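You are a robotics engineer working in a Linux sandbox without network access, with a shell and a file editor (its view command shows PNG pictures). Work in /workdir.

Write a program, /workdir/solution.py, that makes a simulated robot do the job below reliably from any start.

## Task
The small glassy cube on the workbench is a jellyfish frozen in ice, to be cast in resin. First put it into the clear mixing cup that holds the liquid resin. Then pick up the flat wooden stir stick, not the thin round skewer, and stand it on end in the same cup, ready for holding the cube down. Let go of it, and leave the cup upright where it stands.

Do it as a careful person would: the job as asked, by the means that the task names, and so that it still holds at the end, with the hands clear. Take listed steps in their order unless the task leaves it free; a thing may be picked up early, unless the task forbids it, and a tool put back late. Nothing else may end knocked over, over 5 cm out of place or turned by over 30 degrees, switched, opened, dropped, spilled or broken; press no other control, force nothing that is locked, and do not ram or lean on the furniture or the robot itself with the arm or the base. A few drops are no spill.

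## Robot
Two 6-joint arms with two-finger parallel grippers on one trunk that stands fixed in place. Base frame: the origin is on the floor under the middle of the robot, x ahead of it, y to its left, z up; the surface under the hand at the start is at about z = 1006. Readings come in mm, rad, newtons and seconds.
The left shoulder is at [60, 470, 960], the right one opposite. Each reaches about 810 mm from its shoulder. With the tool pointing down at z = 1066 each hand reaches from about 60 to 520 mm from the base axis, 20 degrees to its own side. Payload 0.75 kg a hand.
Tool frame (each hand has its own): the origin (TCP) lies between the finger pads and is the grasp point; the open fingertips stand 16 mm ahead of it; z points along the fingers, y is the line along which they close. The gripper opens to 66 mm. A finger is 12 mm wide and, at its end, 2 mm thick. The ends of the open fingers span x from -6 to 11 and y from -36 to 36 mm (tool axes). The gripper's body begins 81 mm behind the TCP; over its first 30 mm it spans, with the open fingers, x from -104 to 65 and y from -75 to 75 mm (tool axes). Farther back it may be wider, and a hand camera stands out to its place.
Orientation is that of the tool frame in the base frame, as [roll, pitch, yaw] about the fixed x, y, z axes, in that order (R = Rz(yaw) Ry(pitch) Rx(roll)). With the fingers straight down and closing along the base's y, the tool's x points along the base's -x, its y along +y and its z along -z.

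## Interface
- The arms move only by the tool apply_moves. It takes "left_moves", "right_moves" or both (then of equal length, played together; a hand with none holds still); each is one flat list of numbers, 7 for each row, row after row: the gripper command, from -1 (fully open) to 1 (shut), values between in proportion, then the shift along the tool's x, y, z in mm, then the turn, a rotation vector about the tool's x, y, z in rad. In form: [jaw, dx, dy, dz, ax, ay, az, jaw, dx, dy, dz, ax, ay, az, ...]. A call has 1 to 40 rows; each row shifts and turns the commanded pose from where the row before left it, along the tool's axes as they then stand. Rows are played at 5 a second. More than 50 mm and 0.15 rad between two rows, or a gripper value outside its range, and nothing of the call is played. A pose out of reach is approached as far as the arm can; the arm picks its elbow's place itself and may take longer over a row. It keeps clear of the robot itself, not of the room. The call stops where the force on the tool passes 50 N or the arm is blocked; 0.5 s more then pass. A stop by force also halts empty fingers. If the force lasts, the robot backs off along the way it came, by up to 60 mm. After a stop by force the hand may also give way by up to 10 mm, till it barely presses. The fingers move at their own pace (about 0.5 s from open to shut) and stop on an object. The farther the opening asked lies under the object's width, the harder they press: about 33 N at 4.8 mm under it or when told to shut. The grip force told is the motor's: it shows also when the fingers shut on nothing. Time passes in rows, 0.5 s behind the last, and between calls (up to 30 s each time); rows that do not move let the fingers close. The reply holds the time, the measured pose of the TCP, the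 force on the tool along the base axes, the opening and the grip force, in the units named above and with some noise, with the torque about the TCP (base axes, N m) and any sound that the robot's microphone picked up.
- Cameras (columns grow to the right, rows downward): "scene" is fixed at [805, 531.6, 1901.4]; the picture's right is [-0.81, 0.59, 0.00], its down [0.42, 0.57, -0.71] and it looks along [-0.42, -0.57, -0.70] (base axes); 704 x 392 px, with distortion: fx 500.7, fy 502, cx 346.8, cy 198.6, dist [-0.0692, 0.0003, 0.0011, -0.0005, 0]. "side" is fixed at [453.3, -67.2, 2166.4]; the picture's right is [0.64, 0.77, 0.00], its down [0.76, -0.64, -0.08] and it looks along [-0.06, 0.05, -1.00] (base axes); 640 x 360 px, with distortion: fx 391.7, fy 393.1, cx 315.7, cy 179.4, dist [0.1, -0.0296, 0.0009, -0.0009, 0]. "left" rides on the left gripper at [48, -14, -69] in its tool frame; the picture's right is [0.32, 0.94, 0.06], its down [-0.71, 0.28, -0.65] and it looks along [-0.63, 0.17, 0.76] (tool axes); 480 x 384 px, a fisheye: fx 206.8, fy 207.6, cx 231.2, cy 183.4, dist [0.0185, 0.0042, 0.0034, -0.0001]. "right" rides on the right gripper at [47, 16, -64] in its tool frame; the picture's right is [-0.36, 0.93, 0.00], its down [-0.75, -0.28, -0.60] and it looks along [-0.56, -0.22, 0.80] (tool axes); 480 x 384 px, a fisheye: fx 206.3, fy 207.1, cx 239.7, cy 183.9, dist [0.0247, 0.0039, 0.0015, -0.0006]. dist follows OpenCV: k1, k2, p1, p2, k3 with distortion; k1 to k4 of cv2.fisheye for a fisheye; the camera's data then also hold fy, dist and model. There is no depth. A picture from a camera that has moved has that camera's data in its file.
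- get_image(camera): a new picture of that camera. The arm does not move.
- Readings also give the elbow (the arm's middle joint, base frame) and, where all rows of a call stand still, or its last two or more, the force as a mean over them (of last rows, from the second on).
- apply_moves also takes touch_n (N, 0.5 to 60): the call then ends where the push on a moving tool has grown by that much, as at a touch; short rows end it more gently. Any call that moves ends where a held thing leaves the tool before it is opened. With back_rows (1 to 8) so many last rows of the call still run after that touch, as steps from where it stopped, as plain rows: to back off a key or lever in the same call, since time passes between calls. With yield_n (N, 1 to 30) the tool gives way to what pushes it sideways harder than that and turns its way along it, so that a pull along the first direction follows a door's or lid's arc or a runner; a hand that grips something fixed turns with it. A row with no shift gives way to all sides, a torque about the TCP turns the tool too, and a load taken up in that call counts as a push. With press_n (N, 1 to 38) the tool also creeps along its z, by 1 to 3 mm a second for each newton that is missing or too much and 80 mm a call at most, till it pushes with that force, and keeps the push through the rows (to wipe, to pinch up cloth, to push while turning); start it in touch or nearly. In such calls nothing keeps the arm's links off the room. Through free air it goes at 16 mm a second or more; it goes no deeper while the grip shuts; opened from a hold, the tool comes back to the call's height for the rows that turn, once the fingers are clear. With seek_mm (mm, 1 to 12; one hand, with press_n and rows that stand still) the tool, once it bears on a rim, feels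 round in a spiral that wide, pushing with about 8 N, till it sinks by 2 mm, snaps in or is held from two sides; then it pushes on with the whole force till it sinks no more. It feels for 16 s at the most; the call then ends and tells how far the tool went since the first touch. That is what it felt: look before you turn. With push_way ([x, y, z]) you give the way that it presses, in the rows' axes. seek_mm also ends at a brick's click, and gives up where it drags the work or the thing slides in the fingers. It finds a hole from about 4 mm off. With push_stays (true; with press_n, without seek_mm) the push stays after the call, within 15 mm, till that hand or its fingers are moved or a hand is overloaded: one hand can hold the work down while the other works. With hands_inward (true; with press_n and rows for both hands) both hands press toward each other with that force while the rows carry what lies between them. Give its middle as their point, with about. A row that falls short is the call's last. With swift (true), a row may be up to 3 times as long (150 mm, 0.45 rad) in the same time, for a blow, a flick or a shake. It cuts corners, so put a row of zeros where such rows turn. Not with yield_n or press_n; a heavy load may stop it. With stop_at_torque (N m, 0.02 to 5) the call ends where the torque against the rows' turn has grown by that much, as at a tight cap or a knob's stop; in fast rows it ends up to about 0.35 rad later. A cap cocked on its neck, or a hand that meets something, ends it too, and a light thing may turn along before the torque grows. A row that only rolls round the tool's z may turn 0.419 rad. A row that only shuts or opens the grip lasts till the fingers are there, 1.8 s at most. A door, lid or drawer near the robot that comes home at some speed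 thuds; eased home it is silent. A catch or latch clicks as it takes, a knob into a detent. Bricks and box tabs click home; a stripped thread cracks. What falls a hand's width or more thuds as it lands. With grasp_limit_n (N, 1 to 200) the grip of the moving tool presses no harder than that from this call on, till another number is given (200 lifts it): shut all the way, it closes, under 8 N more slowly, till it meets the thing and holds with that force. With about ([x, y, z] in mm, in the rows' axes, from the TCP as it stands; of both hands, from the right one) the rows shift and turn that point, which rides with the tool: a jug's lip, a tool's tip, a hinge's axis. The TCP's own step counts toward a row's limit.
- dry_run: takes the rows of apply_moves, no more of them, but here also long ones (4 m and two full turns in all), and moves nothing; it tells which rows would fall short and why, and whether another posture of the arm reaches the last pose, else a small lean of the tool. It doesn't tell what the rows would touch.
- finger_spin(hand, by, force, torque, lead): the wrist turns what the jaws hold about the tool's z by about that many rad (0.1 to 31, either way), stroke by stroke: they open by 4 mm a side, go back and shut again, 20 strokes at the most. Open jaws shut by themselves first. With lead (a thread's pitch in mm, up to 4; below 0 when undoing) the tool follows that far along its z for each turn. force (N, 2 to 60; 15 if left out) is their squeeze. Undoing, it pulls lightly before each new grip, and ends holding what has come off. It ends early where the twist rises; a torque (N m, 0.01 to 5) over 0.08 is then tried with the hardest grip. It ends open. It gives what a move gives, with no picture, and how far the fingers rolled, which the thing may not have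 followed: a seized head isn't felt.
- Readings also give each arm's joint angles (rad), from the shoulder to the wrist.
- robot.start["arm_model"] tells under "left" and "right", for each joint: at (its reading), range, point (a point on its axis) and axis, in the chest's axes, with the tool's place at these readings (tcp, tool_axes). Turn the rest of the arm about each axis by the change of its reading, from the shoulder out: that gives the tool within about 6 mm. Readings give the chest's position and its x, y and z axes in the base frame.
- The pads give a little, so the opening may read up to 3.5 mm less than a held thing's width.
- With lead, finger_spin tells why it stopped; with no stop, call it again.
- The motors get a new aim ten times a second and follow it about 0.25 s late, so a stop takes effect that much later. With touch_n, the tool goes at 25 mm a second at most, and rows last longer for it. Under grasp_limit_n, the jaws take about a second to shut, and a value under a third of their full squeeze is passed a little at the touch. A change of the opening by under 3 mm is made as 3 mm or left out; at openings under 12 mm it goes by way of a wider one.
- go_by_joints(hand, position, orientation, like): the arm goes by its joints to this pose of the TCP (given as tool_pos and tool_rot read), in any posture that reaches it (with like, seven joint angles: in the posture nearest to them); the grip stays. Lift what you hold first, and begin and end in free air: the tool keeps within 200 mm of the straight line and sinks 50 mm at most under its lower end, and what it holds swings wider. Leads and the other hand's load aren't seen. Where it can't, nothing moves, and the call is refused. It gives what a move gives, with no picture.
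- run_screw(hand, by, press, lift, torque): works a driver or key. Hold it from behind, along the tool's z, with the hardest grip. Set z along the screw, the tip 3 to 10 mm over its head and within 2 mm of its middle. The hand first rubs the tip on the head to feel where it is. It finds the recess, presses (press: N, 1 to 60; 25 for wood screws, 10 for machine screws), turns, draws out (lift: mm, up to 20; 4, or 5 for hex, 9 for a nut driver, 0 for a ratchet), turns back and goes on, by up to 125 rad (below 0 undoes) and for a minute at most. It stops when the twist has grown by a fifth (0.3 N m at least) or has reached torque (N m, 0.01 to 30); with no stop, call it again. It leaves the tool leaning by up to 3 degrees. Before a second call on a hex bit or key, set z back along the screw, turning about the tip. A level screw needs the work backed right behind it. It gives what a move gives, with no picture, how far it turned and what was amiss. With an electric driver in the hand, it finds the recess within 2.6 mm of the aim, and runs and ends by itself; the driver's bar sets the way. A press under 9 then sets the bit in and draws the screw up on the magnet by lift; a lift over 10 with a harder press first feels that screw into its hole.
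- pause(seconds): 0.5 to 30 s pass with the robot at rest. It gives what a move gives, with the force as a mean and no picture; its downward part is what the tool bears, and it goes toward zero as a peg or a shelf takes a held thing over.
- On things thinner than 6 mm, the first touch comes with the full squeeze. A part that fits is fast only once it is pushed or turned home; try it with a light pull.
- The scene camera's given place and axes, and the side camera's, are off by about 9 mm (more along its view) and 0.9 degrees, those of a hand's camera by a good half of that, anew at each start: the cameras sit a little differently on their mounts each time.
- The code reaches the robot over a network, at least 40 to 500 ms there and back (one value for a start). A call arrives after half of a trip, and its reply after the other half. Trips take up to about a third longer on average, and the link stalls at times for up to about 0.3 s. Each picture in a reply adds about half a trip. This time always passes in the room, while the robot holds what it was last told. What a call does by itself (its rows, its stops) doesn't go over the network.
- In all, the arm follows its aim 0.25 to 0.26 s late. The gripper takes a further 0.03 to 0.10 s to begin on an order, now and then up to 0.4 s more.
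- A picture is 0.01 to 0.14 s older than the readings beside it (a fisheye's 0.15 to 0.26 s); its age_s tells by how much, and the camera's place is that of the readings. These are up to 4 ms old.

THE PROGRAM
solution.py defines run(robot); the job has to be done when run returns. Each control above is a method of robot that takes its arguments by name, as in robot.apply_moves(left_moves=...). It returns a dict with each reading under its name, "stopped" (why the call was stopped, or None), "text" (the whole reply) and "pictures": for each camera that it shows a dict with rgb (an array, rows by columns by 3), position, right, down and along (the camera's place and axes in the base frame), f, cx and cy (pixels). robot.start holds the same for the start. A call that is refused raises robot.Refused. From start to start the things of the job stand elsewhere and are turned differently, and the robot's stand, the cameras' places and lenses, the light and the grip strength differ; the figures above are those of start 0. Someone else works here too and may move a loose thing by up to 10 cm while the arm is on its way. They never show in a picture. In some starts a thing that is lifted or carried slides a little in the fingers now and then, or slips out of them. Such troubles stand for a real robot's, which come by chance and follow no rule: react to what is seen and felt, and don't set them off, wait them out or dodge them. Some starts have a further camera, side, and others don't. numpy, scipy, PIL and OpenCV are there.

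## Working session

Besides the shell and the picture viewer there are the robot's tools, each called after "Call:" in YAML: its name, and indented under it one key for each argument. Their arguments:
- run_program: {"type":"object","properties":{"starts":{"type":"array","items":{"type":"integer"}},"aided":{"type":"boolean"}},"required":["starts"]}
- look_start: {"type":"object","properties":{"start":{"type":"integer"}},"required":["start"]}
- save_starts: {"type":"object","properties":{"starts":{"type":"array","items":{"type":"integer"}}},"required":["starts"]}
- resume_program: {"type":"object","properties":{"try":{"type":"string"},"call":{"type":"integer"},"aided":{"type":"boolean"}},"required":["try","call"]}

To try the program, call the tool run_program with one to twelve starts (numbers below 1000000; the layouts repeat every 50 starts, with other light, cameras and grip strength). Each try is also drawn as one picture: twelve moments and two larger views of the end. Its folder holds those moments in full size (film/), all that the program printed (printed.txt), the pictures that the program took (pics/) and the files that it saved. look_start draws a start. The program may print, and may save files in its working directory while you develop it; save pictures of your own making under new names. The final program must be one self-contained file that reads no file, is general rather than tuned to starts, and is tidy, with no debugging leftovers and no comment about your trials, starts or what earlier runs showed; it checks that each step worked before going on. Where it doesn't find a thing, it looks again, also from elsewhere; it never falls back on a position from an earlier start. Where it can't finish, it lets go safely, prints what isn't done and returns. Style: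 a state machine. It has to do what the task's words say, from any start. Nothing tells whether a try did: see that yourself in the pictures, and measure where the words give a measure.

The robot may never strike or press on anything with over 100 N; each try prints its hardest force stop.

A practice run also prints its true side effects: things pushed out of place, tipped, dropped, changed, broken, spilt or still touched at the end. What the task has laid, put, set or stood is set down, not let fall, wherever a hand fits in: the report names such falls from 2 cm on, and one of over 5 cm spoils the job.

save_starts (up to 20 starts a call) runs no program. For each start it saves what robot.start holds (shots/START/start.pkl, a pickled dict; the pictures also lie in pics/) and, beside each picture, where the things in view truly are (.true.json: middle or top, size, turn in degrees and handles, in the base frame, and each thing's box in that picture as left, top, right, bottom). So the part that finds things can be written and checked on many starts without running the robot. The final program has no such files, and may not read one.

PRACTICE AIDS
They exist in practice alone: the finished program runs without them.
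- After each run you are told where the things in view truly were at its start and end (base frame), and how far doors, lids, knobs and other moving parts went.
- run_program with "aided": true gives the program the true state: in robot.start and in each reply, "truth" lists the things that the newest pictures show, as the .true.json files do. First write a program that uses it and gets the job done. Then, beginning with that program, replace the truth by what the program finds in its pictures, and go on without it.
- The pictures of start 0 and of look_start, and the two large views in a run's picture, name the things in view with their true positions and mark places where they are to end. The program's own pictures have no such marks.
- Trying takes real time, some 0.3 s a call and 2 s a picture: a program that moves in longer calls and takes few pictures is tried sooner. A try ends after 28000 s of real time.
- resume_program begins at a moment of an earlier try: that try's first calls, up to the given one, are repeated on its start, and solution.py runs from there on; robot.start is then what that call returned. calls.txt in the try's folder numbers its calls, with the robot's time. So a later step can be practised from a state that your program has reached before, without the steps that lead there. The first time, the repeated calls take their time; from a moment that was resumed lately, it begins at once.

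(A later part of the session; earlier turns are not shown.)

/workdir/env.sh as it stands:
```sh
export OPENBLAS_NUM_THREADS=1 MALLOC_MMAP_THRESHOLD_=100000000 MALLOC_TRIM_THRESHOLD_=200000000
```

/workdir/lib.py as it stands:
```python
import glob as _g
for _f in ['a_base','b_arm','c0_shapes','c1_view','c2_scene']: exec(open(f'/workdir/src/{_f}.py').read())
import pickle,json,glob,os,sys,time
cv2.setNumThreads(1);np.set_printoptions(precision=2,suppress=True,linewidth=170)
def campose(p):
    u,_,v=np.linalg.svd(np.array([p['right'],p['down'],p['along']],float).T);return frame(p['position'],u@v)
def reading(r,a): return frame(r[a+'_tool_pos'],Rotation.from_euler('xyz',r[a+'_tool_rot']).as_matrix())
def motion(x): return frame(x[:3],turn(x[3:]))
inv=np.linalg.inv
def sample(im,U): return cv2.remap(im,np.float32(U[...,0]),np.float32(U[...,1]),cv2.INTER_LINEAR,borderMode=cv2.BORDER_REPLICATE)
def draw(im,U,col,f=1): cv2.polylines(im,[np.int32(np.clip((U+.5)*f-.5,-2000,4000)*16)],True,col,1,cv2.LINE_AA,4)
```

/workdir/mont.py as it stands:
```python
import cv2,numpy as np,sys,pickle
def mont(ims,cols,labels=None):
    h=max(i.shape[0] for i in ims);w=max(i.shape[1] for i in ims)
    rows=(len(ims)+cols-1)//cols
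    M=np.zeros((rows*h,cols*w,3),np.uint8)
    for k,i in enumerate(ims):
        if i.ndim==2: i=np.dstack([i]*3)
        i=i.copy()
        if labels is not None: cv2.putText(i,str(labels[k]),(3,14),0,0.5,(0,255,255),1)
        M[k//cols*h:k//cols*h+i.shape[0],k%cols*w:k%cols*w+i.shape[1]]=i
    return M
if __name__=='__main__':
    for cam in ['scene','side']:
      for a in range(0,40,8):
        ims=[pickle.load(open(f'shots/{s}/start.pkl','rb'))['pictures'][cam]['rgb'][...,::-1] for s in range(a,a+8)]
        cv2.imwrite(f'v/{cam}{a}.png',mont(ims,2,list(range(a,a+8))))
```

```bash
cd /workdir && cat src/e_job.py; cat src/t_log.py; cat build.py
```

```text
# ---------------------------------------------------------------- the state machine

class State(enum.Enum):
    SURVEY = enum.auto()
    SEARCH = enum.auto()
    CHOOSE = enum.auto()
    SWEEP = enum.auto()
    APPROACH = enum.auto()
    GRIP = enum.auto()
    LIFT = enum.auto()
    CARRY = enum.auto()
    INSERT = enum.auto()
    RETREAT = enum.auto()
    WATCH = enum.auto()
    VERIFY = enum.auto()
    SET_DOWN = enum.auto()
    RECOVER = enum.auto()
    WITHDRAW = enum.auto()
    END = enum.auto()


class Job:
    """For each state, the method of its name does one step, checks it and returns the next state."""

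    GOALS = {"cube": "put the cube into the cup", "stick": "stand the stir stick in the cup"}
    HOVER_HEIGHTS = {"cube": (85, 42), "stick": (75, 28)}
    GRIP_TOLERANCES = {"cube": (5.0, 0.15), "stick": (2.2, 0.045)}   # sideways and askew
    MOST_PLANS = 14
    MOST_FAILURES = 8
    CALM_TIME = 15.0        # s without a change, after which the cup's contents count as at rest
    LONGEST_WATCH = 480.0   # s

    def __init__(self, robot):
        self.robot = robot
        self.arms = {name: Arm(robot, name) for name in ("left", "right")}
        self.cameras = list(robot.start["pictures"])
        self.segmenter = Segmenter()
        self.scene = Scene(self.arms, self.cameras)
        self.planner = Planner(self.scene, self.arms)
        self.to_do = list(self.GOALS)
        self.arm = self.arms["right"]   # the one at work
        self.time = robot.start["t"]
        self.plan = self.grasp = self.delivery = None
        self.plans = self.failures = 0

    def run(self):
        state = State.SURVEY
        while state is not State.END:
            try:
                state = getattr(self, state.name.lower())()
            except (StepFailed, self.robot.Refused, np.linalg.LinAlgError) as trouble:
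                print(f"{state.name} failed: {trouble}")
                self.failures += 1
                state = State.RECOVER if self.failures < 2 * self.MOST_FAILURES else State.END
        for name, goal in self.GOALS.items():
            print("Not done:" if name in self.to_do else "Done:", goal)

    # ---- sensing

    @property
    def thing(self):
        return self.to_do[0]

    def rest(self, seconds=0.5):
        reply = self.robot.pause(seconds=seconds)
        self.time = reply["t"]
        for arm in self.arms.values():
            arm.take(reply)

    def picture(self, camera):
        return self.robot.get_image(camera=camera)["pictures"][camera]

    def cup_picture(self, camera):
        """The part of a fixed camera's picture that shows the cup, grey and smoothed."""
        picture = self.picture(camera)
        corners = transform(self.scene.pose("cup"), 1.2 * SHAPES["cup"] * self.scene.size("cup"))
        pixels = Lens(picture).project(transform(np.linalg.inv(camera_pose(picture)), corners))
        patch = cv2.getRectSubPix(np.float32(picture["rgb"].mean(2)), np.int32(np.ptp(pixels, axis=0)),
                                  pixels.mean(0))
        return cv2.GaussianBlur(patch, (0, 0), 1.0)

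    def look(self):
        """Take pictures and tell which things they show. The working hand's camera has the last word."""
        self.rest()
        cameras = sorted(self.cameras, key=lambda name: (name in self.arms, name == self.arm.name))
        pictures = {name: self.picture(name) for name in cameras}
        return self.scene.observe([View(name, picture, self.segmenter.masks(picture["rgb"]))
                                   for name, picture in pictures.items()])

    def look_at(self, name):
        if name not in self.look() or self.scene.place[name] != "bench" or not self.scene.place["cup"]:
            raise StepFailed(f"the {name} or the cup is no longer where it was")

    def all_found(self):
        return self.scene.place["cup"] and self.scene.place[self.thing]

    def load(self, arm):
        return next((name for name, place in self.scene.place.items() if place == arm.name), None)

    def holding(self):
        """Whether the shut fingers stand about as far apart as their load is wide."""
        name = self.load(self.arm)
        return name and 0.65 < (self.arm.opening + PAD_GIVE) / self.scene.size(name)[1] < 1.5

    def check_hold(self):
        if not self.holding():
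            raise StepFailed(f"the {self.thing} is not in the fingers")

    # ---- moving about

    def points(self, arm):
        """Points on the hand and on its load, in the tool frame."""
        name, hand = self.load(arm), arm.hand_points(arm.opening)
        return np.vstack([hand, self.planner.thing_points(name, self.scene.held(name))]) if name else hand

    def rise(self, arm):
        """Lift the hand and its load above everything."""
        for _ in range(8):
            if transform(arm.pose, self.points(arm))[:, 2].min() > self.planner.ceiling() - 3:
                break
            aside, above = self.planner.step_up(arm, self.points(arm))
            arm.settle(aside, 2.5, 8)
            arm.close_in(above, 16)

    def travel(self, arm, goal):
        self.rise(arm)
        arm.play(self.planner.route(arm, goal, self.points(arm)))

    def hover(self, pose, height):
        above = self.planner.within_reach(self.arm, shifted(pose, height * UP), FINGERTIP, margin=0)
        if above is None:
            raise StepFailed(f"the way down is out of the {self.arm.name} arm's reach")
        self.arm.line(above)
        self.arm.settle(above, height / 20, height / 4)

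    def lower(self, pose):
        """Bring the hand down to pose; for the flat stick, until it feels the bench."""
        if self.thing == "cube":
            self.arm.settle(pose, 2, 3)
        else:
            self.arm.touch_down(pose)

    def park(self, arm):
        lookout = self.planner.lookout(arm)
        if separation(arm.pose, lookout) > 35:
            self.travel(arm, lookout)

    def engage(self, arm):
        """Let this arm work while the other one keeps clear and watches."""
        self.park(next(other for other in self.arms.values() if other is not arm))
        self.arm = arm

    def go_above(self, pose):
        self.travel(self.arm, self.planner.raised(self.arm, pose, self.points(self.arm)))

    def inspect(self, spot):
        self.engage(min(self.arms.values(), key=lambda arm: np.linalg.norm(spot - arm.shoulder)))
        self.travel(self.arm, self.planner.viewpoint(self.arm, spot))
        self.look()

    def refine_grasp(self):
        """Look and plan the grasp again. Tells whether the hand can go on from where it is."""
        self.look_at(self.thing)
        old, new = self.grasp, self.planner.choose_grasp(self.thing, like=self.grasp)
        self.grasp = new
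        return new and new.arm is old.arm and separation(new.pose, old.pose) < 45

    def plan_delivery(self):
        plans = (self.planner.delivery(self.arm, self.thing, self.scene.held(self.thing), margin)
                 for margin in (0.8, 0.4, 0.0))
        self.delivery = next(filter(None, plans), None)
        return self.delivery

    # ---- the states

    def survey(self):
        """Look at the bench from both sides."""
        self.withdraw()
        self.look()
        return State.CHOOSE if self.all_found() else State.SEARCH

    def search(self):
        """Look closely into the cup and over the bench, part by part."""
        spots = [self.scene.pose("cup")[:3, 3]] if self.scene.place["cup"] else []
        spots += [np.array([arm.shoulder[0] + ahead, arm.shoulder[1] - arm.side * inward, self.scene.bench])
                  for arm in self.arms.values()
                  for ahead, inward in ((300, 380), (480, 330), (550, 0), (300, 0))]
        for spot in spots:
            self.inspect(spot)
            if self.all_found():
                return State.CHOOSE
        print(f"The {self.thing if self.scene.place['cup'] else 'cup'} is nowhere to be seen.")
        return State.WITHDRAW

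    def choose(self):
        """Tick off what is seen to be in the cup, and choose a hand and a grasp for the next thing."""
        self.to_do = [name for name in self.GOALS if self.scene.place[name] != "cup"]
        self.plans += 1
        if not self.to_do or self.plans > self.MOST_PLANS or self.failures >= self.MOST_FAILURES:
            return State.WITHDRAW
        if not self.all_found():
            return State.SURVEY
        self.plan = self.planner.choose_plan(self.thing)
        if not isinstance(self.plan, Grasp):
            self.inspect(self.scene.pose(self.thing)[:3, 3])
            self.look_at(self.thing)
            self.plan = self.planner.choose_plan(self.thing)
        if not self.plan:
            raise StepFailed(f"no hand reaches the {self.thing}")
        return State.APPROACH if isinstance(self.plan, Grasp) else State.SWEEP

    def sweep(self):
        """Swing an end of the stick into reach with the fingertips."""
        sweep, planned = self.plan, self.scene.pose("stick")
        self.engage(sweep.arm)
        self.arm.open_to(sweep.opening)
        self.go_above(sweep.pose)
        for height in (*self.HOVER_HEIGHTS["stick"], 0):
            self.look_at("stick")
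            if separation(planned, self.scene.pose("stick")) > 20:
                return State.CHOOSE
            start = self.scene.pose("stick") @ np.linalg.solve(planned, sweep.pose)
            if height:
                self.hover(start, height)
        self.arm.touch_down(start)
        self.arm.nudge(sweep.stroke, 5)
        self.arm.nudge(40 * UP - 0.2 * sweep.stroke)
        self.rise(self.arm)
        self.look_at("stick")
        return State.CHOOSE

    def approach(self):
        """Come down over the thing in stages, correcting the grasp by a look at each."""
        self.grasp = self.plan
        self.engage(self.grasp.arm)
        self.go_above(self.grasp.pose)
        self.arm.open_to(self.grasp.opening)
        for height in self.HOVER_HEIGHTS[self.thing]:
            if not self.refine_grasp():
                return State.CHOOSE
            self.hover(self.grasp.pose, height)
        return State.GRIP if self.refine_grasp() else State.CHOOSE

    def grip(self):
        """Put the fingers round the thing, see that it lies squarely between them, and shut them."""
        arm, (sideways, askew) = self.arm, self.GRIP_TOLERANCES[self.thing]
        for _ in range(3):
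            arm.settle(shifted(self.grasp.pose, self.HOVER_HEIGHTS[self.thing][-1] * UP), sideways / 2, 14)
            self.lower(self.grasp.pose)
            if not self.refine_grasp():
                return State.CHOOSE
            miss = np.linalg.solve(self.grasp.pose, arm.pose)
            skew = np.cross(self.grasp.pose[:3, 1], arm.pose[:3, 1])[2]
            if abs(transform(miss, FINGERTIP)[1]) < sideways and abs(skew) < askew:
                break
        self.scene.grip(self.thing, arm)
        arm.shut()
        self.check_hold()
        return State.LIFT

    def lift(self):
        """Take the thing up, and see how it lies in the fingers."""
        self.arm.lift_off()
        self.rise(self.arm)
        self.check_hold()
        self.look()
        return State.CARRY if self.scene.place["cup"] and self.plan_delivery() else State.SET_DOWN

    def carry(self):
        """Bring the thing over the cup, looking on the way and there, as either may have shifted."""
        arm = self.arm
        self.travel(arm, self.planner.view_of_cup(arm, self.delivery.poses[0], self.points(arm)))
        for attempt in range(4):
            self.check_hold()
            if "cup" not in self.look():
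                raise StepFailed("the cup does not show")
            if not self.plan_delivery():
                return State.SET_DOWN
            entry = self.delivery.poses[0]
            if attempt and separation(arm.pose, entry) < 25:
                break
            self.travel(arm, entry)
            arm.settle(entry, 3, 6)
        return State.INSERT

    def insert(self):
        """Lower the thing into the cup, let go of it and back out."""
        arm, (entry, *stations) = self.arm, self.delivery.poses
        arm.settle(entry, 1.5, 6)
        for pose in stations:
            self.check_hold()
            arm.creep(pose)
        arm.settle(stations[-1], 3, 4)
        self.check_hold()
        self.scene.release(self.thing)
        if self.thing == "cube":
            arm.open_to(arm.opening + CUBE_RELEASE + 1)
            arm.line(entry, 10)
        else:
            arm.open_to(STICK_RELEASE)
            arm.nudge(30 * UP - 45 * arm.pose[:3, 2], 10)
        return State.RETREAT

    def retreat(self):
        """Take the hand out of the way."""
        self.rise(self.arm)
        self.arm.open_to(FULL_OPENING)
        if self.thing == "cube":
            return State.VERIFY
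        self.park(self.arm)
        return State.WATCH

    def watch(self):
        """The stick leans on the floating cube and may set it bobbing: wait until both are at rest."""
        self.rest()
        cameras = [name for name in self.cameras if name not in self.arms]
        before = [self.cup_picture(camera) for camera in cameras]
        first = last_change = self.time
        while self.time < min(last_change + self.CALM_TIME, first + self.LONGEST_WATCH):
            self.rest(2.0)
            now = [self.cup_picture(camera) for camera in cameras]
            if any(map(differ, before, now)):
                last_change = self.time
            before = now
        return State.VERIFY

    def verify(self):
        """Find anew what should be in the cup, be it there or elsewhere."""
        for name in self.GOALS:
            if self.scene.place[name] == "cup":
                self.scene.place[name] = None
        self.look()
        return State.CHOOSE

    def set_down(self):
        """Lay the thing on the bench: for the other hand, for a better grasp, or to give up."""
        arm, name = self.arm, self.thing
        pose = self.planner.resting_pose(arm, name, self.scene.held(name))
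        if pose is None:
            pose = self.grasp.pose
        self.go_above(pose)
        self.hover(pose, 30)
        self.lower(shifted(pose, -2 * UP))
        arm.open_to(self.grasp.opening)
        self.scene.place[name] = None
        return State.SURVEY

    def recover(self):
        """After a failed step, go on with the load if it is still held; else free the hand and look anew."""
        self.rest()
        if self.holding():
            return State.LIFT if self.failures < self.MOST_FAILURES else State.SET_DOWN
        if name := self.load(self.arm):
            self.scene.lose(name)
            self.arm.open_to(self.arm.opening + 12)
        if self.to_do and self.scene.place[self.thing] == "cup":
            return State.RETREAT
        return State.SURVEY if self.to_do and self.failures < self.MOST_FAILURES else State.WITHDRAW

    def withdraw(self):
        """Take both hands clear of the work."""
        self.park(self.arm)
        self.engage(self.arm)
        return State.END


def run(robot):
    Job(robot).run()


# ================= development wrapper (not in the final build)
import pickle,sys,time,traceback
LOG=[];np.set_printoptions(precision=1,suppress=True,linewidth=200)
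class Rec:
    def __init__(s,robot):
        s.r=robot;s.start=dict(robot.start);s.Refused=robot.Refused;s.last=robot.start;s.tag='start';s.n=0
        for c,p in robot.start['pictures'].items(): s.note(c,p,robot.start.get('truth'))
        M=OPT.get('move');s.move=M and list(M[np.random.default_rng().integers(len(M))]);D=OPT.get('drop');g=np.random.default_rng();s.drop=D and[*D[g.integers(len(D))],g.random()]
        if np.random.default_rng().random()<OPT.get('noside',0): s.start['pictures']={c:p for c,p in s.start['pictures'].items() if c!='side'}
    def note(s,c,p,truth):
        p=dict(p);p['jpg']=cv2.imencode('.jpg',p.pop('rgb'),[cv2.IMWRITE_JPEG_QUALITY,98,cv2.IMWRITE_JPEG_SAMPLING_FACTOR,cv2.IMWRITE_JPEG_SAMPLING_FACTOR_444])[1]
        LOG.append(dict(cam=c,tag=s.tag,call=s.n,pic=p,truth=truth,read={k:v for k,v in s.last.items() if k not in('pictures','truth','text','arm_model')}))
    def __getattr__(s,n):
        def f(**k):
            if s.drop and n=='apply_moves' and s.tag==s.drop[1] and s.job.thing==s.drop[0] and s.job.arm.jaw>.9:
                s.drop[2]-=1
                if s.drop[2]<0:
                    key=s.job.arm.name+'_moves';R=np.reshape(k[key],(-1,7));i=int(len(R)*s.drop[3]);J=1-2*(s.job.arm.opening+9)/66
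                    k[key]=[float(v) for v in np.vstack([R[:i],[[J,0,0,0,0,0,0]]*3,R[i:]]).ravel()];print('INJECTED drop',s.drop,s.n);s.drop=None
            s.n+=1;r=getattr(s.r,n)(**k)
            if 't' in r: s.last=r
            if n=='get_image' and s.tag!='watch': s.note(k['camera'],r['pictures'][k['camera']],r.get('truth'))
            extra=[l for l in r['text'].split('\n') if not l.startswith(('left_','right_','t:','chest','taken','stops so')) and 'joints allow' not in l]
            if n=='apply_moves' and s.tag in OPT.get('spy',()):
                s.n+=1;a=s.job.arm.name;q=s.r.get_image(camera=a);s.note(a,q['pictures'][a],q['truth']);T={t['name']:t for t in q['truth']};print('     spy',s.n,r[a+'_gripper_width'],[(N[-5:],*map(int,T[N]['centre']),int(T[N]['yaw']),T[N]['tilt'],int(T[N]['foot_top_z'][0])) for N in(TRUE[s.job.thing],'mixing cup' if s.tag in('insert','retreat') else 'stick tin') if N in T])
            if extra: print('  >',s.n,extra)
            return r
        return f
TRUE={'cube':'jellyfish ice cube','cup':'mixing cup','stick':'stir stick','tin':'stick tin'}
def wrap(cls,name,after):
    f=getattr(cls,name)
    def g(s,*a,**k): r=f(s,*a,**k);after(s,r,*a,**k);return r
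    setattr(cls,name,g)
VERD=[]
wrap(Scene,'jump',lambda s,r,v,n,e:r and e>0 and VERD.append((n,'M')));wrap(Scene,'discover',lambda s,r,v,n:VERD.append((n,'D')))
wrap(Scene,'follow',lambda s,r,V,n:VERD.append((n,'+-'[not r]+(''.join(str(int(9.99*b)) if a>.2 else '.' for a,b in(v.compare(n,s.silhouette(v,n)) for v in V)) if s.place[n] not in(None,'cup') else ''))))
wrap(Scene,'votes_in_cup',lambda s,r,v,n:print('    in cup',n,round(float(r),2),'bench',round(float(s.blob(v,n,s.clutter.grid).votes),2)))
def looked(j,shown):
    cams=j.cameras
    S=j.scene;T={t['name']:t for l in LOG[-len(cams):] for t in l['truth'] or []};o=[]
    for n in TRUE:
        v=''.join(r for m,r in VERD if m==n)
        if not v: continue
        o.append(f'{n}:{v}')
        if S.place[n] not in(None,'cup') and n in shown and TRUE[n] in T: o[-1]+=str(S.pose(n)[:3,3]-T[TRUE[n]]['centre'])
        if S.place[n] in j.arms: h=S.held(n);o[-1]+=f' held{h[:3,3]} pitch {np.degrees(np.arctan(h[2,0]/h[0,0])) if n=="stick" else np.degrees(np.arctan(h[0,2]/h[2,2])):.0f}'
    print('    look',j.robot.n,len(LOG)-1,' '.join(o));VERD.clear()
    LOG[-1]['est']=dict(bench=S.bench,place=dict(S.place),pose={n:S.pose(n) for n in TRUE if S.place[n] not in(None,'cup')},size={n:S.size(n) for n in TRUE},hand={a:S.hand(a) for a in j.arms},cam={c:S.filter[c+' camera'] for c in j.cameras},room={k:np.packbits(v<0) for k,v in S.clutter.room.items()})
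wrap(Job,'look',looked)
deg=lambda T:round(float(np.degrees(np.arccos(-T[2,2]))))
wrap(Planner,'choose_grasp',lambda s,g,n,like=None:print('    grasp',g and(g.arm.name,round(g.cost),'tilt',deg(g.pose),g.pose[:3,3],'changed',like and round(separation(like.pose,g.pose),1).item(),'tip',transform(np.linalg.solve(g.pose,g.arm.pose),FINGERTIP)-FINGERTIP,'skew',round(57*float(np.cross(g.pose[:3,1],g.arm.pose[:3,1])[2]),1))))
wrap(Planner,'step_up',lambda s,r,a,p:separation(r[0],a.pose)>1 and print('    sidestep',(r[0]-a.pose)[:3,3],57*a.pose[:3,:3]@turn_between(a.pose,r[0]),'gap',round(s.gap(transform(shifted(a.pose,6*UP),p)),1),round(s.gap(transform(shifted(r[0],6*UP),p)),1)))
wrap(Job,'plan_delivery',lambda s,d:print('    delivery',d and(round(d.cost),[deg(p) for p in d.poses],'off',round(separation(s.arm.pose,d.poses[0])))))
wrap(Arm,'touch_down',lambda s,r,p:print('    touched',(s.pose-p)[:3,3],round(s.support,1)))
wrap(Planner,'choose_sweep',lambda s,r,m:r and print('    sweep',r.arm.name,round(r.cost),'tilt',deg(r.pose),'at',transform(np.linalg.solve(s.scene.pose('stick'),r.pose),FINGERTIP),'by',r.stroke,'open',round(r.opening),'gap',round(s.hand_gap(r.pose,r.arm.hand_points(r.opening),'stick'))))
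if OPT.get('onlystick'): Job.GOALS={'stick':'stick'};Job.carry=lambda j:State.END
wrap(Arm,'shut',lambda s,r:print('    shut',s.opening,round(s.support,1)))
def closed(s,r,p,step=10):
    if s.robot.tag in OPT.get('miss',()):
        A=turn(heading_of(p[:3,3]-s.shoulder)*UP);print('    miss (out,left,up)',(s.pose-p)[:3,3]@A,57*(p[:3,:3]@turn_between(p,s.pose))@A,'lag',(s.aim-s.reading)[:3,3]@A,1e3*(s.inverse(s.aim)[0]-s.joints),round(s.support))
wrap(Arm,'close_in',closed)
_look=Job.look
def look(j):
    m=j.robot.move;S=j.scene
    if m and j.robot.tag==m[2] and j.to_do and j.thing==m[1] and S.place[m[0]]=='bench':
        m[3]-=1
        if m[3]<0:
            g=np.random.default_rng();d=np.r_[g.uniform(30,100)*level(g.uniform(0,7)),g.normal(0,.3)*UP];r=_look(j);S.filter[m[0]]+=d;print('INJECTED belief shift',m,d);j.robot.move=None;return r
    return _look(j)
Job.look=look
_differ=differ
def differ(a,b):
    c=a-b;u,l=np.percentile(np.abs(c-np.median(c)),[50,99.5]);print(f' {l:.1f}/{u:.2f}',end='!'*int(_differ(a,b)));return _differ(a,b)
_survey=Job.survey
def survey(j):
    r=_survey(j)
    if OPT.get('tour') and not j.plans and j.scene.place['cup']:
        g=np.random.default_rng()
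        for n in g.permutation(['cup','cup','stick','cube'])[:OPT['tour']]:
            if j.scene.place[n]: j.inspect(j.scene.pose(n)[:3,3]+g.normal(0,[50,70,30]))
        r=_survey(j)
    return r
Job.survey=survey
def staged(name):
    f=getattr(Job,name)
    def g(j): j.robot.tag=name;j.robot.job=j;print(name.upper(),j.robot.n,'t',j.robot.last['t'],'cpu',round(time.process_time(),1));return f(j)
    setattr(Job,name,g)
for _s in State:
    if _s is not State.END: staged(_s.name.lower())
def run(robot):
    out=sys.stdout;sys.stdout=open('out.txt','w')
    try:
        Job(Rec(robot)).run()
        if OPT.get('watch'):
            L=[{t['name']:t for t in robot.get_image(camera='side' if 'side' in robot.start['pictures'] else 'scene')['truth']} for i in range(OPT['watch'])];u=[t for l in LOG for t in l['truth'] if t['name']=='mixing cup'][-1]
            for n in('cube','stick'):
                Q=[T[TRUE[n]] for T in L if TRUE[n] in T];z=[int(t['centre'][2]+sum(t['foot_top_z'])) for t in Q]
                if Q: print('WATCH',n,''.join(str(min(v-min(z),9)) for v in z),np.subtract(Q[-1]['centre'],u['centre']),'foot',Q[-1]['foot_top_z'][0]-u['foot_top_z'][0],'yaw',Q[0]['yaw'],Q[-1]['yaw'],'tilt',Q[-1]['tilt'])
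    except Exception: print('CRASH',traceback.format_exc())
    finally:
        pickle.dump(LOG,open('log.pkl','wb'));sys.stdout.close();sys.stdout=out
        print(''.join(l for l in open('out.txt') if any(k in l for k in('failed','INJECTED','CRASH','one:','Error','nowhere'))),end='')
"""python build.py NET [dev [OPT-dict]] -> solution.py"""
import sys,pickle,zlib,base64,textwrap,numpy as np
def weights(net):
    P=pickle.load(open(net,'rb'));b=b''
    for W,B in zip(P[::2],P[1::2]):
        s=np.maximum(abs(W).max(0),1e-9)/127;b+=s.astype('<f4').tobytes()+B.astype('<f4').tobytes()+np.round(W/s).astype('i1').tobytes()
    return base64.b64encode(zlib.compress(b,9)).decode()
if __name__=='__main__':
    s=''.join(open(f'src/{f}.py').read() for f in['a_base','b_arm','c0_shapes','c1_view','c2_scene','d_plan','e_job']);w=weights(sys.argv[1])
    s+='\n\n# The network, layer by layer: each output\'s scale and bias (float32), then the kernel (int8).\nWEIGHTS = """\n'+'\n'.join(w[i:i+112] for i in range(0,len(w),112))+'\n"""\n'
    if 'dev' in sys.argv: s+='OPT='+(sys.argv[3] if len(sys.argv)>3 else '{}')+open('src/t_log.py').read()
    open('solution.py','w').write(s);compile(s,'solution.py','exec');print(len(s))
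```

```bash
cd /workdir && . ./env.sh && cp -r src src_bak8 && python build.py nets/r3.pkl dev "dict(noside=.3)" && cat gsweep.py when.py
```

```text
342300
"""gsweep.py RUNS: true-model gaps of the hand to tin/cup for each logged sweep"""
from plantest import *
arms={n:Arm(NS(start=pickle.load(open('shots/32/start.pkl','rb'))),n) for n in('left','right')}
for d in sys.argv[1:]:
    L=pickle.load(open(d+'/log.pkl','rb'));cur={};E=[]
    for l in L:
        for t in l['truth'] or []: cur[t['name']]=t
        if 'est' in l: E.append((l,dict(cur)))
    for (a,A),(b,B) in zip(E,E[1:]):
        e=a['est'];H=e['hand'][a['cam']];h=transform(H,FINGERTIP)[2]-e['bench']
        if a['tag']=='sweep' and h<50:
            P=Planner(NS(size=lambda n:e['size'][n],pose=lambda n:e['pose'][n]),arms);Q=arms[a['cam']].hand_points(a['read'][a['cam']+'_gripper_width']);W=transform(H,Q);W=W-(W[:,2].min()-e['bench'])*UP
            T=e['pose']['stick'];pull=-np.sign(T[0,1])*T[:3,1];o=''
            for n in('tin','cup'):
                g=[round(P.gap_to_vessel(n,W+s)) for s in(75*UP,50*UP,28*UP,14*UP,0,20*pull,40*pull)];k=np.argmin([P.gap_to_vessel(n,w[None]) for w in W]);o+=f' {n}{g}{Q[k].round() if min(g)<15 else ""}' if min(g)<40 else ''
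            print(d[5:],'turn',B['stir stick']['yaw']-A['stir stick']['yaw'],'tin',round(np.linalg.norm(np.subtract(B['stick tin']['centre'],A['stick tin']['centre']))),o)
"""when.py RUNS... : at which looks things other than cube/stick moved"""
import pickle,sys,numpy as np
for d in sys.argv[1:]:
    L=pickle.load(open(d+'/log.pkl','rb'));last={}
    for i,l in enumerate(L):
        for t in l['truth'] or []:
            n=t['name']
            if n in('jellyfish ice cube','stir stick','sanding block') or 'size' not in t: continue
            v=np.r_[t['centre'],t['yaw']]
            if n in last and 0<abs(v-last[n][0]).max()<90: print(d[5:],n,last[n][1:],'->',(i,l['tag']),v-last[n][0])
            last[n]=(v,i,l['tag'])
```

Call:
run_program:
  starts: [632,682,732,782,832,484,584,684,680,730]
  aided: true

```text
start 632: the program ran to its end; ended at 263 s after 239 calls; force stops 0; side effects: none; picture: runs/044_start632/film.png
truly, at the start (base frame, mm): jellyfish ice cube middle [457.0, 578.0, 1031.0], turned 179.0 degrees; mixing cup middle [689.0, 417.0, 1077.0], turned -142.0 degrees; stir stick middle [653.0, 194.0, 1013.0], turned -89.0 degrees; vent valve middle [681.0, -418.0, 1184.0], turned to 0.0 degrees (shut 0.0, open 90.0); pump valve middle [698.0, -501.0, 1184.0], turned to 0.0 degrees (shut 0.0, open 90.0)
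truly, at the end (base frame, mm): jellyfish ice cube middle [703.0, 416.0, 1086.0], turned 179.0 degrees; mixing cup middle [689.0, 417.0, 1077.0], turned -142.0 degrees; stir stick middle [657.0, 416.0, 1113.0], turned -9.0 degrees; stick tin middle [577.0, 207.0, 1068.0], turned -142.0 degrees; vent valve middle [681.0, -418.0, 1184.0], turned to 0.0 degrees (shut 0.0, open 90.0)
truly, parts that move: vent valve turns from 0 (shut) to 90 (open) degrees: 0 at the start, 0 to 0 on the way, 0 at the end; pump valve turns from 0 (shut) to 90 (open) degrees: 0 at the start, 0 to 0 on the way, 0 at the end; kitchen scale tare button slides from 0 (shut) to 2 (open) mm: -0 at the start, -0 to -0 on the way, -0 at the end
Done: put the cube into the cup
Done: stand the stir stick in the cup

start 682: the program ran to its end; ended at 330 s after 280 calls; force stops 0; side effects: none; picture: runs/044_start682/film.png
truly, at the start (base frame, mm): jellyfish ice cube middle [457.0, 578.0, 1031.0], turned 179.0 degrees; mixing cup middle [689.0, 417.0, 1077.0], turned -142.0 degrees; stir stick middle [653.0, 194.0, 1013.0], turned -89.0 degrees; vent valve middle [681.0, -418.0, 1184.0], turned to 0.0 degrees (shut 0.0, open 90.0); pump valve middle [698.0, -501.0, 1184.0], turned to 0.0 degrees (shut 0.0, open 90.0)
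truly, at the end (base frame, mm): jellyfish ice cube middle [703.0, 416.0, 1086.0], turned 176.0 degrees; mixing cup middle [689.0, 417.0, 1077.0], turned -142.0 degrees; stir stick middle [658.0, 419.0, 1114.0], turned -3.0 degrees; stick tin middle [563.0, 206.0, 1068.0], turned -141.0 degrees; vent valve middle [681.0, -418.0, 1184.0], turned to 0.0 degrees (shut 0.0, open 90.0)
truly, parts that move: vent valve turns from 0 (shut) to 90 (open) degrees: 0 at the start, 0 to 0 on the way, 0 at the end; pump valve turns from 0 (shut) to 90 (open) degrees: 0 at the start, 0 to 0 on the way, 0 at the end; kitchen scale tare button slides from 0 (shut) to 2 (open) mm: -0 at the start, -0 to -0 on the way, -0 at the end
Done: put the cube into the cup
Done: stand the stir stick in the cup

start 732: the program ran to its end; ended at 291 s after 206 calls; force stops 0; side effects: none; picture: runs/044_start732/film.png
truly, at the start (base frame, mm): jellyfish ice cube middle [457.0, 578.0, 1031.0], turned 179.0 degrees; mixing cup middle [689.0, 417.0, 1077.0], turned -142.0 degrees; stir stick middle [653.0, 194.0, 1013.0], turned -89.0 degrees; vent valve middle [681.0, -418.0, 1184.0], turned to 0.0 degrees (shut 0.0, open 90.0); pump valve middle [698.0, -501.0, 1184.0], turned to 0.0 degrees (shut 0.0, open 90.0)
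truly, at the end (base frame, mm): jellyfish ice cube middle [702.0, 419.0, 1086.0], turned 99.0 degrees; mixing cup middle [689.0, 417.0, 1077.0], turned -142.0 degrees; stir stick middle [657.0, 408.0, 1115.0], turned -28.0 degrees; stick tin middle [568.0, 207.0, 1068.0], turned -140.0 degrees; vent valve middle [681.0, -418.0, 1184.0], turned to 0.0 degrees (shut 0.0, open 90.0)
truly, parts that move: vent valve turns from 0 (shut) to 90 (open) degrees: 0 at the start, 0 to 0 on the way, 0 at the end; pump valve turns from 0 (shut) to 90 (open) degrees: 0 at the start, 0 to 0 on the way, 0 at the end; kitchen scale tare button slides from 0 (shut) to 2 (open) mm: -0 at the start, -0 to -0 on the way, -0 at the end
Done: put the cube into the cup
Done: stand the stir stick in the cup

start 782: the program ran to its end; ended at 252 s after 243 calls; force stops 0; side effects: none; picture: runs/044_start782/film.png
truly, at the start (base frame, mm): jellyfish ice cube middle [457.0, 578.0, 1031.0], turned 179.0 degrees; mixing cup middle [689.0, 417.0, 1077.0], turned -142.0 degrees; stir stick middle [653.0, 194.0, 1013.0], turned -89.0 degrees; vent valve middle [681.0, -418.0, 1184.0], turned to 0.0 degrees (shut 0.0, open 90.0); pump valve middle [698.0, -501.0, 1184.0], turned to 0.0 degrees (shut 0.0, open 90.0)
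truly, at the end (base frame, mm): jellyfish ice cube middle [705.0, 417.0, 1083.0], turned 89.0 degrees; mixing cup middle [689.0, 417.0, 1077.0], turned -142.0 degrees; stir stick middle [658.0, 422.0, 1114.0], turned 31.0 degrees; stick tin middle [583.0, 206.0, 1068.0], turned -142.0 degrees; vent valve middle [681.0, -418.0, 1184.0], turned to 0.0 degrees (shut 0.0, open 90.0)
truly, parts that move: vent valve turns from 0 (shut) to 90 (open) degrees: 0 at the start, 0 to 0 on the way, 0 at the end; pump valve turns from 0 (shut) to 90 (open) degrees: 0 at the start, 0 to 0 on the way, 0 at the end; kitchen scale tare button slides from 0 (shut) to 2 (open) mm: -0 at the start, -0 to -0 on the way, -0 at the end; curing box drawer slides from 0 (shut) to 131 (open) mm: 0 at the start, 0 to 0 on the way, 0 at the end
Done: put the cube into the cup
Done: stand the stir stick in the cup

start 832: the program ran to its end; ended at 414 s after 291 calls; force stops 0; side effects: stick pot was pushed out of place; picture: runs/044_start832/film.png
truly, at the start (base frame, mm): jellyfish ice cube middle [457.0, 578.0, 1031.0], turned 179.0 degrees; mixing cup middle [689.0, 417.0, 1077.0], turned -142.0 degrees; stir stick middle [653.0, 194.0, 1013.0], turned -89.0 degrees; vent valve middle [681.0, -418.0, 1184.0], turned to 0.0 degrees (shut 0.0, open 90.0); pump valve middle [698.0, -501.0, 1184.0], turned to 0.0 degrees (shut 0.0, open 90.0)
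truly, at the end (base frame, mm): jellyfish ice cube middle [703.0, 417.0, 1086.0], turned -180.0 degrees; mixing cup middle [689.0, 417.0, 1077.0], turned -142.0 degrees; stir stick middle [657.0, 415.0, 1114.0], turned 2.0 degrees; stick tin middle [548.0, 205.0, 1068.0], turned -142.0 degrees; vent valve middle [681.0, -418.0, 1184.0], turned to 0.0 degrees (shut 0.0, open 90.0)
truly, parts that move: vent valve turns from 0 (shut) to 90 (open) degrees: 0 at the start, 0 to 0 on the way, 0 at the end; pump valve turns from 0 (shut) to 90 (open) degrees: 0 at the start, 0 to 0 on the way, 0 at the end; kitchen scale tare button slides from 0 (shut) to 2 (open) mm: -0 at the start, -0 to -0 on the way, -0 at the end
Done: put the cube into the cup
Done: stand the stir stick in the cup

start 484: the program ran to its end; ended at 240 s after 238 calls; force stops 0; side effects: none; picture: runs/044_start484/film.png
truly, at the start (base frame, mm): jellyfish ice cube middle [455.0, -66.0, 1006.0], turned 44.0 degrees; mixing cup middle [645.0, -174.0, 1052.0], turned 21.0 degrees; stir stick middle [629.0, -413.0, 988.0], turned -85.0 degrees; stick tin middle [572.0, -406.0, 1044.0], turned -81.0 degrees; measuring beaker middle [586.0, 548.0, 1023.0], turned -42.0 degrees; ice cube mould middle [635.0, 437.0, 1014.0], turned -27.0 degrees
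truly, at the end (base frame, mm): jellyfish ice cube middle [658.0, -168.0, 1061.0], turned -68.0 degrees; mixing cup middle [645.0, -174.0, 1052.0], turned 21.0 degrees; stir stick middle [616.0, -186.0, 1090.0], turned -162.0 degrees; stick tin middle [570.0, -406.0, 1044.0], turned -81.0 degrees
truly, parts that move: kitchen scale tare button slides from 0 (shut) to 2 (open) mm: -0 at the start, -0 to -0 on the way, -0 at the end
Done: put the cube into the cup
Done: stand the stir stick in the cup

start 584: the program ran to its end; ended at 241 s after 234 calls; force stops 0; side effects: none; picture: runs/044_start584/film.png
truly, at the start (base frame, mm): jellyfish ice cube middle [455.0, -66.0, 1006.0], turned 44.0 degrees; mixing cup middle [645.0, -174.0, 1052.0], turned 21.0 degrees; stir stick middle [629.0, -413.0, 988.0], turned -85.0 degrees; stick tin middle [572.0, -406.0, 1044.0], turned -81.0 degrees; measuring beaker middle [586.0, 548.0, 1023.0], turned -42.0 degrees; ice cube mould middle [635.0, 437.0, 1014.0], turned -27.0 degrees
truly, at the end (base frame, mm): jellyfish ice cube middle [657.0, -168.0, 1061.0], turned 20.0 degrees; mixing cup middle [645.0, -174.0, 1052.0], turned 21.0 degrees; stir stick middle [617.0, -189.0, 1090.0], turned 165.0 degrees; stick tin middle [570.0, -406.0, 1044.0], turned -81.0 degrees
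truly, parts that move: kitchen scale tare button slides from 0 (shut) to 2 (open) mm: -0 at the start, -0 to -0 on the way, -0 at the end
Done: put the cube into the cup
Done: stand the stir stick in the cup

start 684: the program ran to its end; ended at 275 s after 248 calls; force stops 0; side effects: none; picture: runs/044_start684/film.png
truly, at the start (base frame, mm): jellyfish ice cube middle [455.0, -66.0, 1006.0], turned 44.0 degrees; mixing cup middle [645.0, -174.0, 1052.0], turned 21.0 degrees; stir stick middle [629.0, -413.0, 988.0], turned -85.0 degrees; stick tin middle [572.0, -406.0, 1044.0], turned -81.0 degrees; measuring beaker middle [586.0, 548.0, 1023.0], turned -42.0 degrees; ice cube mould middle [635.0, 437.0, 1014.0], turned -27.0 degrees
truly, at the end (base frame, mm): jellyfish ice cube middle [653.0, -163.0, 1061.0], turned 50.0 degrees; mixing cup middle [645.0, -174.0, 1052.0], turned 21.0 degrees; stir stick middle [618.0, -190.0, 1090.0], turned 169.0 degrees; stick tin middle [570.0, -406.0, 1044.0], turned -81.0 degrees
truly, parts that move: kitchen scale tare button slides from 0 (shut) to 2 (open) mm: -0 at the start, -0 to -0 on the way, -0 at the end
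Done: put the cube into the cup
Done: stand the stir stick in the cup

start 680: the program ran to its end; ended at 324 s after 218 calls; force stops 0; side effects: none; picture: runs/044_start680/film.png
truly, at the start (base frame, mm): jellyfish ice cube middle [558.0, -275.0, 1042.0], turned 96.0 degrees; mixing cup middle [687.0, -372.0, 1088.0], turned -86.0 degrees; stir stick middle [600.0, -572.0, 1024.0], turned -93.0 degrees; stick tin middle [544.0, -578.0, 1080.0], turned -55.0 degrees; measuring beaker middle [642.0, 402.0, 1060.0], turned -87.0 degrees; blue dye bottle cap middle [671.0, -277.0, 1135.0], turned -50.0 degrees; blue dye bottle middle [671.0, -277.0, 1081.0], turned -50.0 degrees
truly, at the end (base frame, mm): jellyfish ice cube middle [701.0, -368.0, 1098.0], turned -73.0 degrees; mixing cup middle [687.0, -372.0, 1088.0], turned -86.0 degrees; stir stick middle [657.0, -381.0, 1125.0], turned 24.0 degrees; stick tin middle [539.0, -579.0, 1080.0], turned -55.0 degrees; blue dye bottle cap middle [671.0, -277.0, 1135.0], turned -50.0 degrees; measuring beaker middle [642.0, 402.0, 1060.0], turned -87.0 degrees
truly, parts that move: kitchen scale tare button slides from 0 (shut) to 2 (open) mm: -0 at the start, -0 to -0 on the way, -0 at the end
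Done: put the cube into the cup
Done: stand the stir stick in the cup

start 730: the program ran to its end; ended at 256 s after 247 calls; force stops 0; side effects: none; picture: runs/044_start730/film.png
truly, at the start (base frame, mm): jellyfish ice cube middle [558.0, -275.0, 1042.0], turned 96.0 degrees; mixing cup middle [687.0, -372.0, 1088.0], turned -86.0 degrees; stir stick middle [600.0, -572.0, 1024.0], turned -93.0 degrees; stick tin middle [544.0, -578.0, 1080.0], turned -55.0 degrees; measuring beaker middle [642.0, 402.0, 1060.0], turned -87.0 degrees; blue dye bottle cap middle [671.0, -277.0, 1135.0], turned -50.0 degrees; blue dye bottle middle [671.0, -277.0, 1081.0], turned -50.0 degrees
truly, at the end (base frame, mm): jellyfish ice cube middle [701.0, -367.0, 1097.0], turned -67.0 degrees; mixing cup middle [687.0, -372.0, 1088.0], turned -86.0 degrees; stir stick middle [656.0, -378.0, 1125.0], turned 53.0 degrees; stick tin middle [541.0, -579.0, 1080.0], turned -55.0 degrees; blue dye bottle cap middle [671.0, -277.0, 1135.0], turned -50.0 degrees; measuring beaker middle [642.0, 402.0, 1060.0], turned -87.0 degrees
truly, parts that move: kitchen scale tare button slides from 0 (shut) to 2 (open) mm: -0 at the start, -0 to -0 on the way, -0 at the end
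Done: put the cube into the cup
Done: stand the stir stick in the cup
```

```bash
cd /workdir && . ./env.sh && python when.py runs/044_start{632,682,732,782,832} && python gsweep.py runs/044_start{632,682,732,782,832}; grep -h "sweep\|SWEEP" runs/044_start{632,682,732,782,832}/out.txt; sed -n '/SWEEP/,/CARRY/p' runs/044_start832/out.txt | cut -c1-220; cat vsweep.py
```

```text
044_start632 stick tin (59, 'sweep') -> (60, 'sweep') [-25.  -3.   0.  -1.]
044_start682 stick tin (59, 'sweep') -> (60, 'sweep') [-33.  -1.   0.  -1.]
044_start682 stick tin (83, 'sweep') -> (84, 'sweep') [-3. -2.  0.  0.]
044_start682 stick tin (103, 'grip') -> (104, 'lift') [-3. -1.  0.  1.]
044_start732 stick tin (45, 'sweep') -> (46, 'sweep') [-29.  -3.   0.   1.]
044_start732 stick tin (60, 'grip') -> (61, 'lift') [-5.  0.  0.  0.]
044_start782 stick tin (59, 'sweep') -> (60, 'sweep') [-18.  -4.   0.  -1.]
044_start782 stick tin (79, 'grip') -> (80, 'lift') [-1.  0.  0.  0.]
044_start832 stick tin (59, 'sweep') -> (60, 'sweep') [-37.   0.   0.  -2.]
044_start832 stick tin (83, 'sweep') -> (84, 'sweep') [-14.  -4.   0.   1.]
044_start832 stick tin (103, 'grip') -> (104, 'lift') [-3. -1.  0.  0.]
044_start632 turn 13.0 tin 25  tin[27, 25, 18, 17, 7, 9, 15][ -89.  -25. -102.] cup[19, 20, 21, 22, 19, 29, 34]
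044_start682 turn 4.0 tin 33  tin[31, 30, 24, 22, 8, 12, 21][-98. -25. -98.] cup[14, 15, 16, 16, 11, 23, 28][  35.   35. -134.]
044_start682 turn 22.0 tin 4  tin[10, 7, 7, 7, 7, 7, 8][-23. -50. -48.] cup[21, 12, 7, 8, 9, 23, 39][  30.   77. -101.]
044_start732 turn 8.0 tin 29  tin[28, 27, 19, 18, 8, 9, 16][ -89.  -25. -102.] cup[17, 18, 19, 20, 17, 27, 32]
044_start782 turn 21.0 tin 18  tin[28, 27, 20, 20, 8, 10, 17][ -89.  -25. -102.] cup[17, 17, 19, 20, 15, 26, 31]
044_start832 turn 3.0 tin 37  tin[28, 28, 22, 22, 9, 12, 19][ -89.  -25. -102.] cup[15, 16, 18, 16, 13, 24, 29][  35.   35. -134.]
044_start832 turn 12.0 tin 15  tin[12, 10, 10, 10, 10, 8, 8][-23. -50. -48.] cup[15, 7, 6, 7, 8, 25, 43][  30.   77. -101.]
    sweep left 131 tilt 40 at [ 76.7 -23.3   3. ] by [-47.1  -0.8   0. ] open 7 gap 10
    sweep left 127 tilt 35 at [ 76.6 -23.3   2.5] by [-47.   -0.8   0. ] open 7 gap 12
SWEEP 93 t 101.9 cpu 22.0
    sweep left 141 tilt 40 at [ 77.8 -23.3   3. ] by [-47.6  -0.8   0. ] open 7 gap 9
    sweep left 143 tilt 40 at [ 77.7 -23.3   3. ] by [-47.5  -0.8   0. ] open 7 gap 9
SWEEP 87 t 106.4 cpu 22.7
    sweep left 58 tilt 48 at [76.8 -1.2  2. ] by [-36.9  -3.2   0. ] open 41 gap 6
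    sweep left 45 tilt 26 at [77.1 -1.3  0.5] by [-36.9  -3.5   0. ] open 40 gap 7
SWEEP 129 t 153.6 cpu 29.3
    sweep left 128 tilt 35 at [ 76.9 -23.3   2.5] by [-47.1  -1.2   0. ] open 7 gap 13
    sweep left 134 tilt 35 at [ 76.8 -23.3   2.5] by [-47.1  -1.2   0. ] open 7 gap 12
SWEEP 75 t 105.2 cpu 19.2
    sweep left 141 tilt 40 at [ 77.6 -23.2   3. ] by [-47.5  -0.5   0. ] open 7 gap 10
    sweep left 132 tilt 35 at [ 77.5 -23.2   2.6] by [-47.4  -0.5   0. ] open 7 gap 12
SWEEP 91 t 95.5 cpu 21.5
    sweep left 141 tilt 40 at [ 78.  -23.3   3. ] by [-47.7  -0.9   0. ] open 7 gap 9
    sweep left 134 tilt 40 at [ 78.  -23.3   3. ] by [-47.7  -0.9   0. ] open 7 gap 9
SWEEP 85 t 121.9 cpu 22.7
    sweep left 50 tilt 31 at [76.3 -1.6  0.8] by [-37.1  -2.6   0. ] open 41 gap 7
    sweep left 50 tilt 31 at [76.  -1.6  0.8] by [-37.   -2.6   0. ] open 41 gap 7
SWEEP 136 t 192.9 cpu 29.2
SWEEP 85 t 121.9 cpu 22.7
    look 92 51 cup:+995.[-3.5 -2.4 -2.7] stick:M+.847[-1.9 -3.4 -2.1] tin:+.889[-2.2 -0.9 -2.6]
    look 98 55 cup:+891.[-3.3 -1.7 -2.9] stick:+.838[-1.9 -2.6 -2.4] tin:+8889[-1.8 -0.2 -2.7]
    look 105 59 cup:+891.[-3.  -1.4 -3.3] stick:+2739[-1.4 -2.4 -2.8] tin:+9889[-1.1  0.1 -3. ]
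    touched [0.4 0.3 0. ] 1.4
    look 124 63 cup:+993.[-2.8 -0.8 -3.3] stick:MM+.848[-0.8 -1.3 -2.8] tin:MMM+.889[-0.5 -1.  -3. ]
CHOOSE 124 t 176.9 cpu 25.4
    grasp ('left', 88, 'tilt', 39, array([ 609.9,  277.3, 1026.7]), 'changed', None, 'tip', array([-108. ,   31.3, -131.2]), 'skew', 0.4)
    sweep left 50 tilt 31 at [76.3 -1.6  0.8] by [-37.1  -2.6   0. ] open 41 gap 7
    look 131 67 cup:+9929[-2.7  0.3 -2.9] stick:+7843[-0.8 -0.1 -2.5] tin:+8889[-0.6 -0.2 -2.8]
    look 136 71 cup:+9929[-2.5  0.8 -2.8] stick:+7843[-0.5  0.8 -2.3] tin:+8789[-0.2  0.5 -2.8]
    grasp ('left', 61, 'tilt', 39, array([ 610.9,  269.1, 1027.2]), 'changed', None, 'tip', array([-122.8,  -19.9,  -98.4]), 'skew', 49.2)
    sweep left 50 tilt 31 at [76.  -1.6  0.8] by [-37.   -2.6   0. ] open 41 gap 7
SWEEP 136 t 192.9 cpu 29.2
    look 143 75 cup:+993.[-2.3  0.9 -2.8] stick:+6845[-0.2  1.1 -2.2] tin:+.989[ 0.5  1.  -2.9]
    look 149 79 cup:+891.[-1.9  1.5 -3.4] stick:+3748[ 0.1  2.  -3. ] tin:+8889[ 0.7  1.2 -3.5]
    look 158 83 cup:+890.[-1.4  1.6 -3.7] stick:+2759[ 0.5  1.8 -3.3] tin:+8889[ 0.7  1.  -3.8]
    touched [-0.6  1.3  1.7] -3.3
    sidestep [-6.7 13.4  0. ] [0. 0. 0.] gap 4.7 19.0
    look 182 87 cup:+9949[-1.3  2.8 -3.8] stick:MM+.846[ 1.8  3.4 -3.5] tin:MM+.889[ 0.9  2.  -3.9]
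CHOOSE 182 t 253.4 cpu 32.0
    grasp ('left', 17, 'tilt', 30, array([ 586.2,  272.6, 1026.2]), 'changed', None, 'tip', array([ -72.1,   -4.6, -154.2]), 'skew', 13.0)
APPROACH 182 t 253.4 cpu 32.5
    look 189 91 cup:+992.[-1.3  3.1 -3.6] stick:+.847[ 2.1  3.6 -3.3] tin:+.989[ 1.   2.1 -3.6]
    grasp ('left', 17, 'tilt', 30, array([ 586.4,  272.5, 1026.5]), 'changed', 0.6, 'tip', array([ -77.9,   12.3, -121.6]), 'skew', 9.1)
    look 195 95 cup:+892.[-1.3  3.4 -3.9] stick:+3749[ 2.2  3.6 -3.7] tin:+8889[ 1.3  2.4 -3.9]
    grasp ('left', 18, 'tilt', 30, array([ 586.7,  272.5, 1026.1]), 'changed', 0.7, 'tip', array([-34.7,   0.6, -58.8]), 'skew', 0.4)
    look 202 99 cup:+892.[-1.1  3.6 -4.2] stick:+3749[ 2.6  3.8 -3.9] tin:+7888[ 1.6  2.6 -4.2]
    grasp ('left', 17, 'tilt', 30, array([ 587.1,  272.7, 1025.8]), 'changed', 0.7, 'tip', array([-12. ,   0.2, -19.8]), 'skew', 0.2)
GRIP 202 t 278.1 cpu 35.5
    touched [-0.6  1.   1.7] -1.4
    look 221 103 cup:+991.[-1.   3.7 -4.2] stick:+4749[ 2.8  4.3 -4. ] tin:+988.[ 1.6  2.6 -4.3]
    grasp ('left', 17, 'tilt', 30, array([ 587.5,  273.2, 1025.8]), 'changed', 1.0, 'tip', array([-0.4, -0.4, -1.8]), 'skew', 0.9)
    shut 21.8 8.1
LIFT 226 t 311.8 cpu 36.6
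    sidestep [4.8 1.4 0. ] [ 0.  -0.   2.3] gap -0.4 6.9
    sidestep [4.7 1.6 0. ] [-0.   0.   2.3] gap 9.3 16.2
    look 238 107 cup:+994.[-1.   4.1 -4.4] stick:+6828[ 1.4  4.7 -5. ] held[-59.5   0.2  55.1] pitch -30 tin:+.889[ 3.4  3.5 -4.3]
    delivery (11, [70, 65, 65, 65, 65, 65], 'off', 449)
CARRY 238 t 324.9 cpu 37.7
"""vsweep.py RUNS: top view of each sweep (truth before/after, fingertip at start)"""
from lib import *
from mont import mont
ims=[];tt=[]
for d in sys.argv[1:]:
    L=pickle.load(open(d+'/log.pkl','rb'));cur={};E=[]
    for l in L:
        for t in l['truth'] or []: cur[t['name']]=t
        if 'est' in l: E.append((l,dict(cur)))
    for (a,A),(b,B),(c,_) in zip(E,E[1:],E[2:]):
        if a['tag']==b['tag']=='sweep' and c['tag']!='sweep':
            o=np.array(A['stir stick']['centre'][:2]);im=np.full((330,400,3),255,'u1');px=lambda p:np.int32((-(np.atleast_2d(p)[:,:2]-o)*1.3)[:,::-1]+[200,120])
            e=a['est'];arm='left' if o[1]>0 else 'right';sh=np.array([60,470*np.sign(o[1])]);g=level_grid((120,-870),(910,870),4)
            m=np.unpackbits(e['room']['low'])[:g[...,0].size].reshape(g.shape[:2])>0
            for p in px(g[m]): cv2.circle(im,tuple(map(int,p)),3,(200,200,255),-1)
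            for T,col in((A,(0,140,0)),(B,(255,0,0))):
                for n,N in(('stick','stir stick'),('tin','stick tin')):
                    if N in T: t=T[N];cv2.polylines(im,[cv2.convexHull(px(transform(frame(t['centre'],turn(np.radians(t['yaw'])*UP)),SHAPES[n]*t['size'])))],True,col)
            off=e['pose']['stick'][:3,3]-A['stir stick']['centre']
            for s in(1,-1): cv2.polylines(im,[cv2.convexHull(px(transform(e['hand'][arm],finger_wedge(a['read'][arm+'_gripper_width'],s)[:4])-off))],True,(0,0,0))
            cv2.line(im,tuple(map(int,px(o)[0])),tuple(map(int,px(sh)[0])),(180,180,180))
            ims.append(im);tt.append(f"{d[-3:]} {B['stir stick']['yaw']-A['stir stick']['yaw']:.0f}")
cv2.imwrite('v/a.png',mont(ims,4,tt))
```

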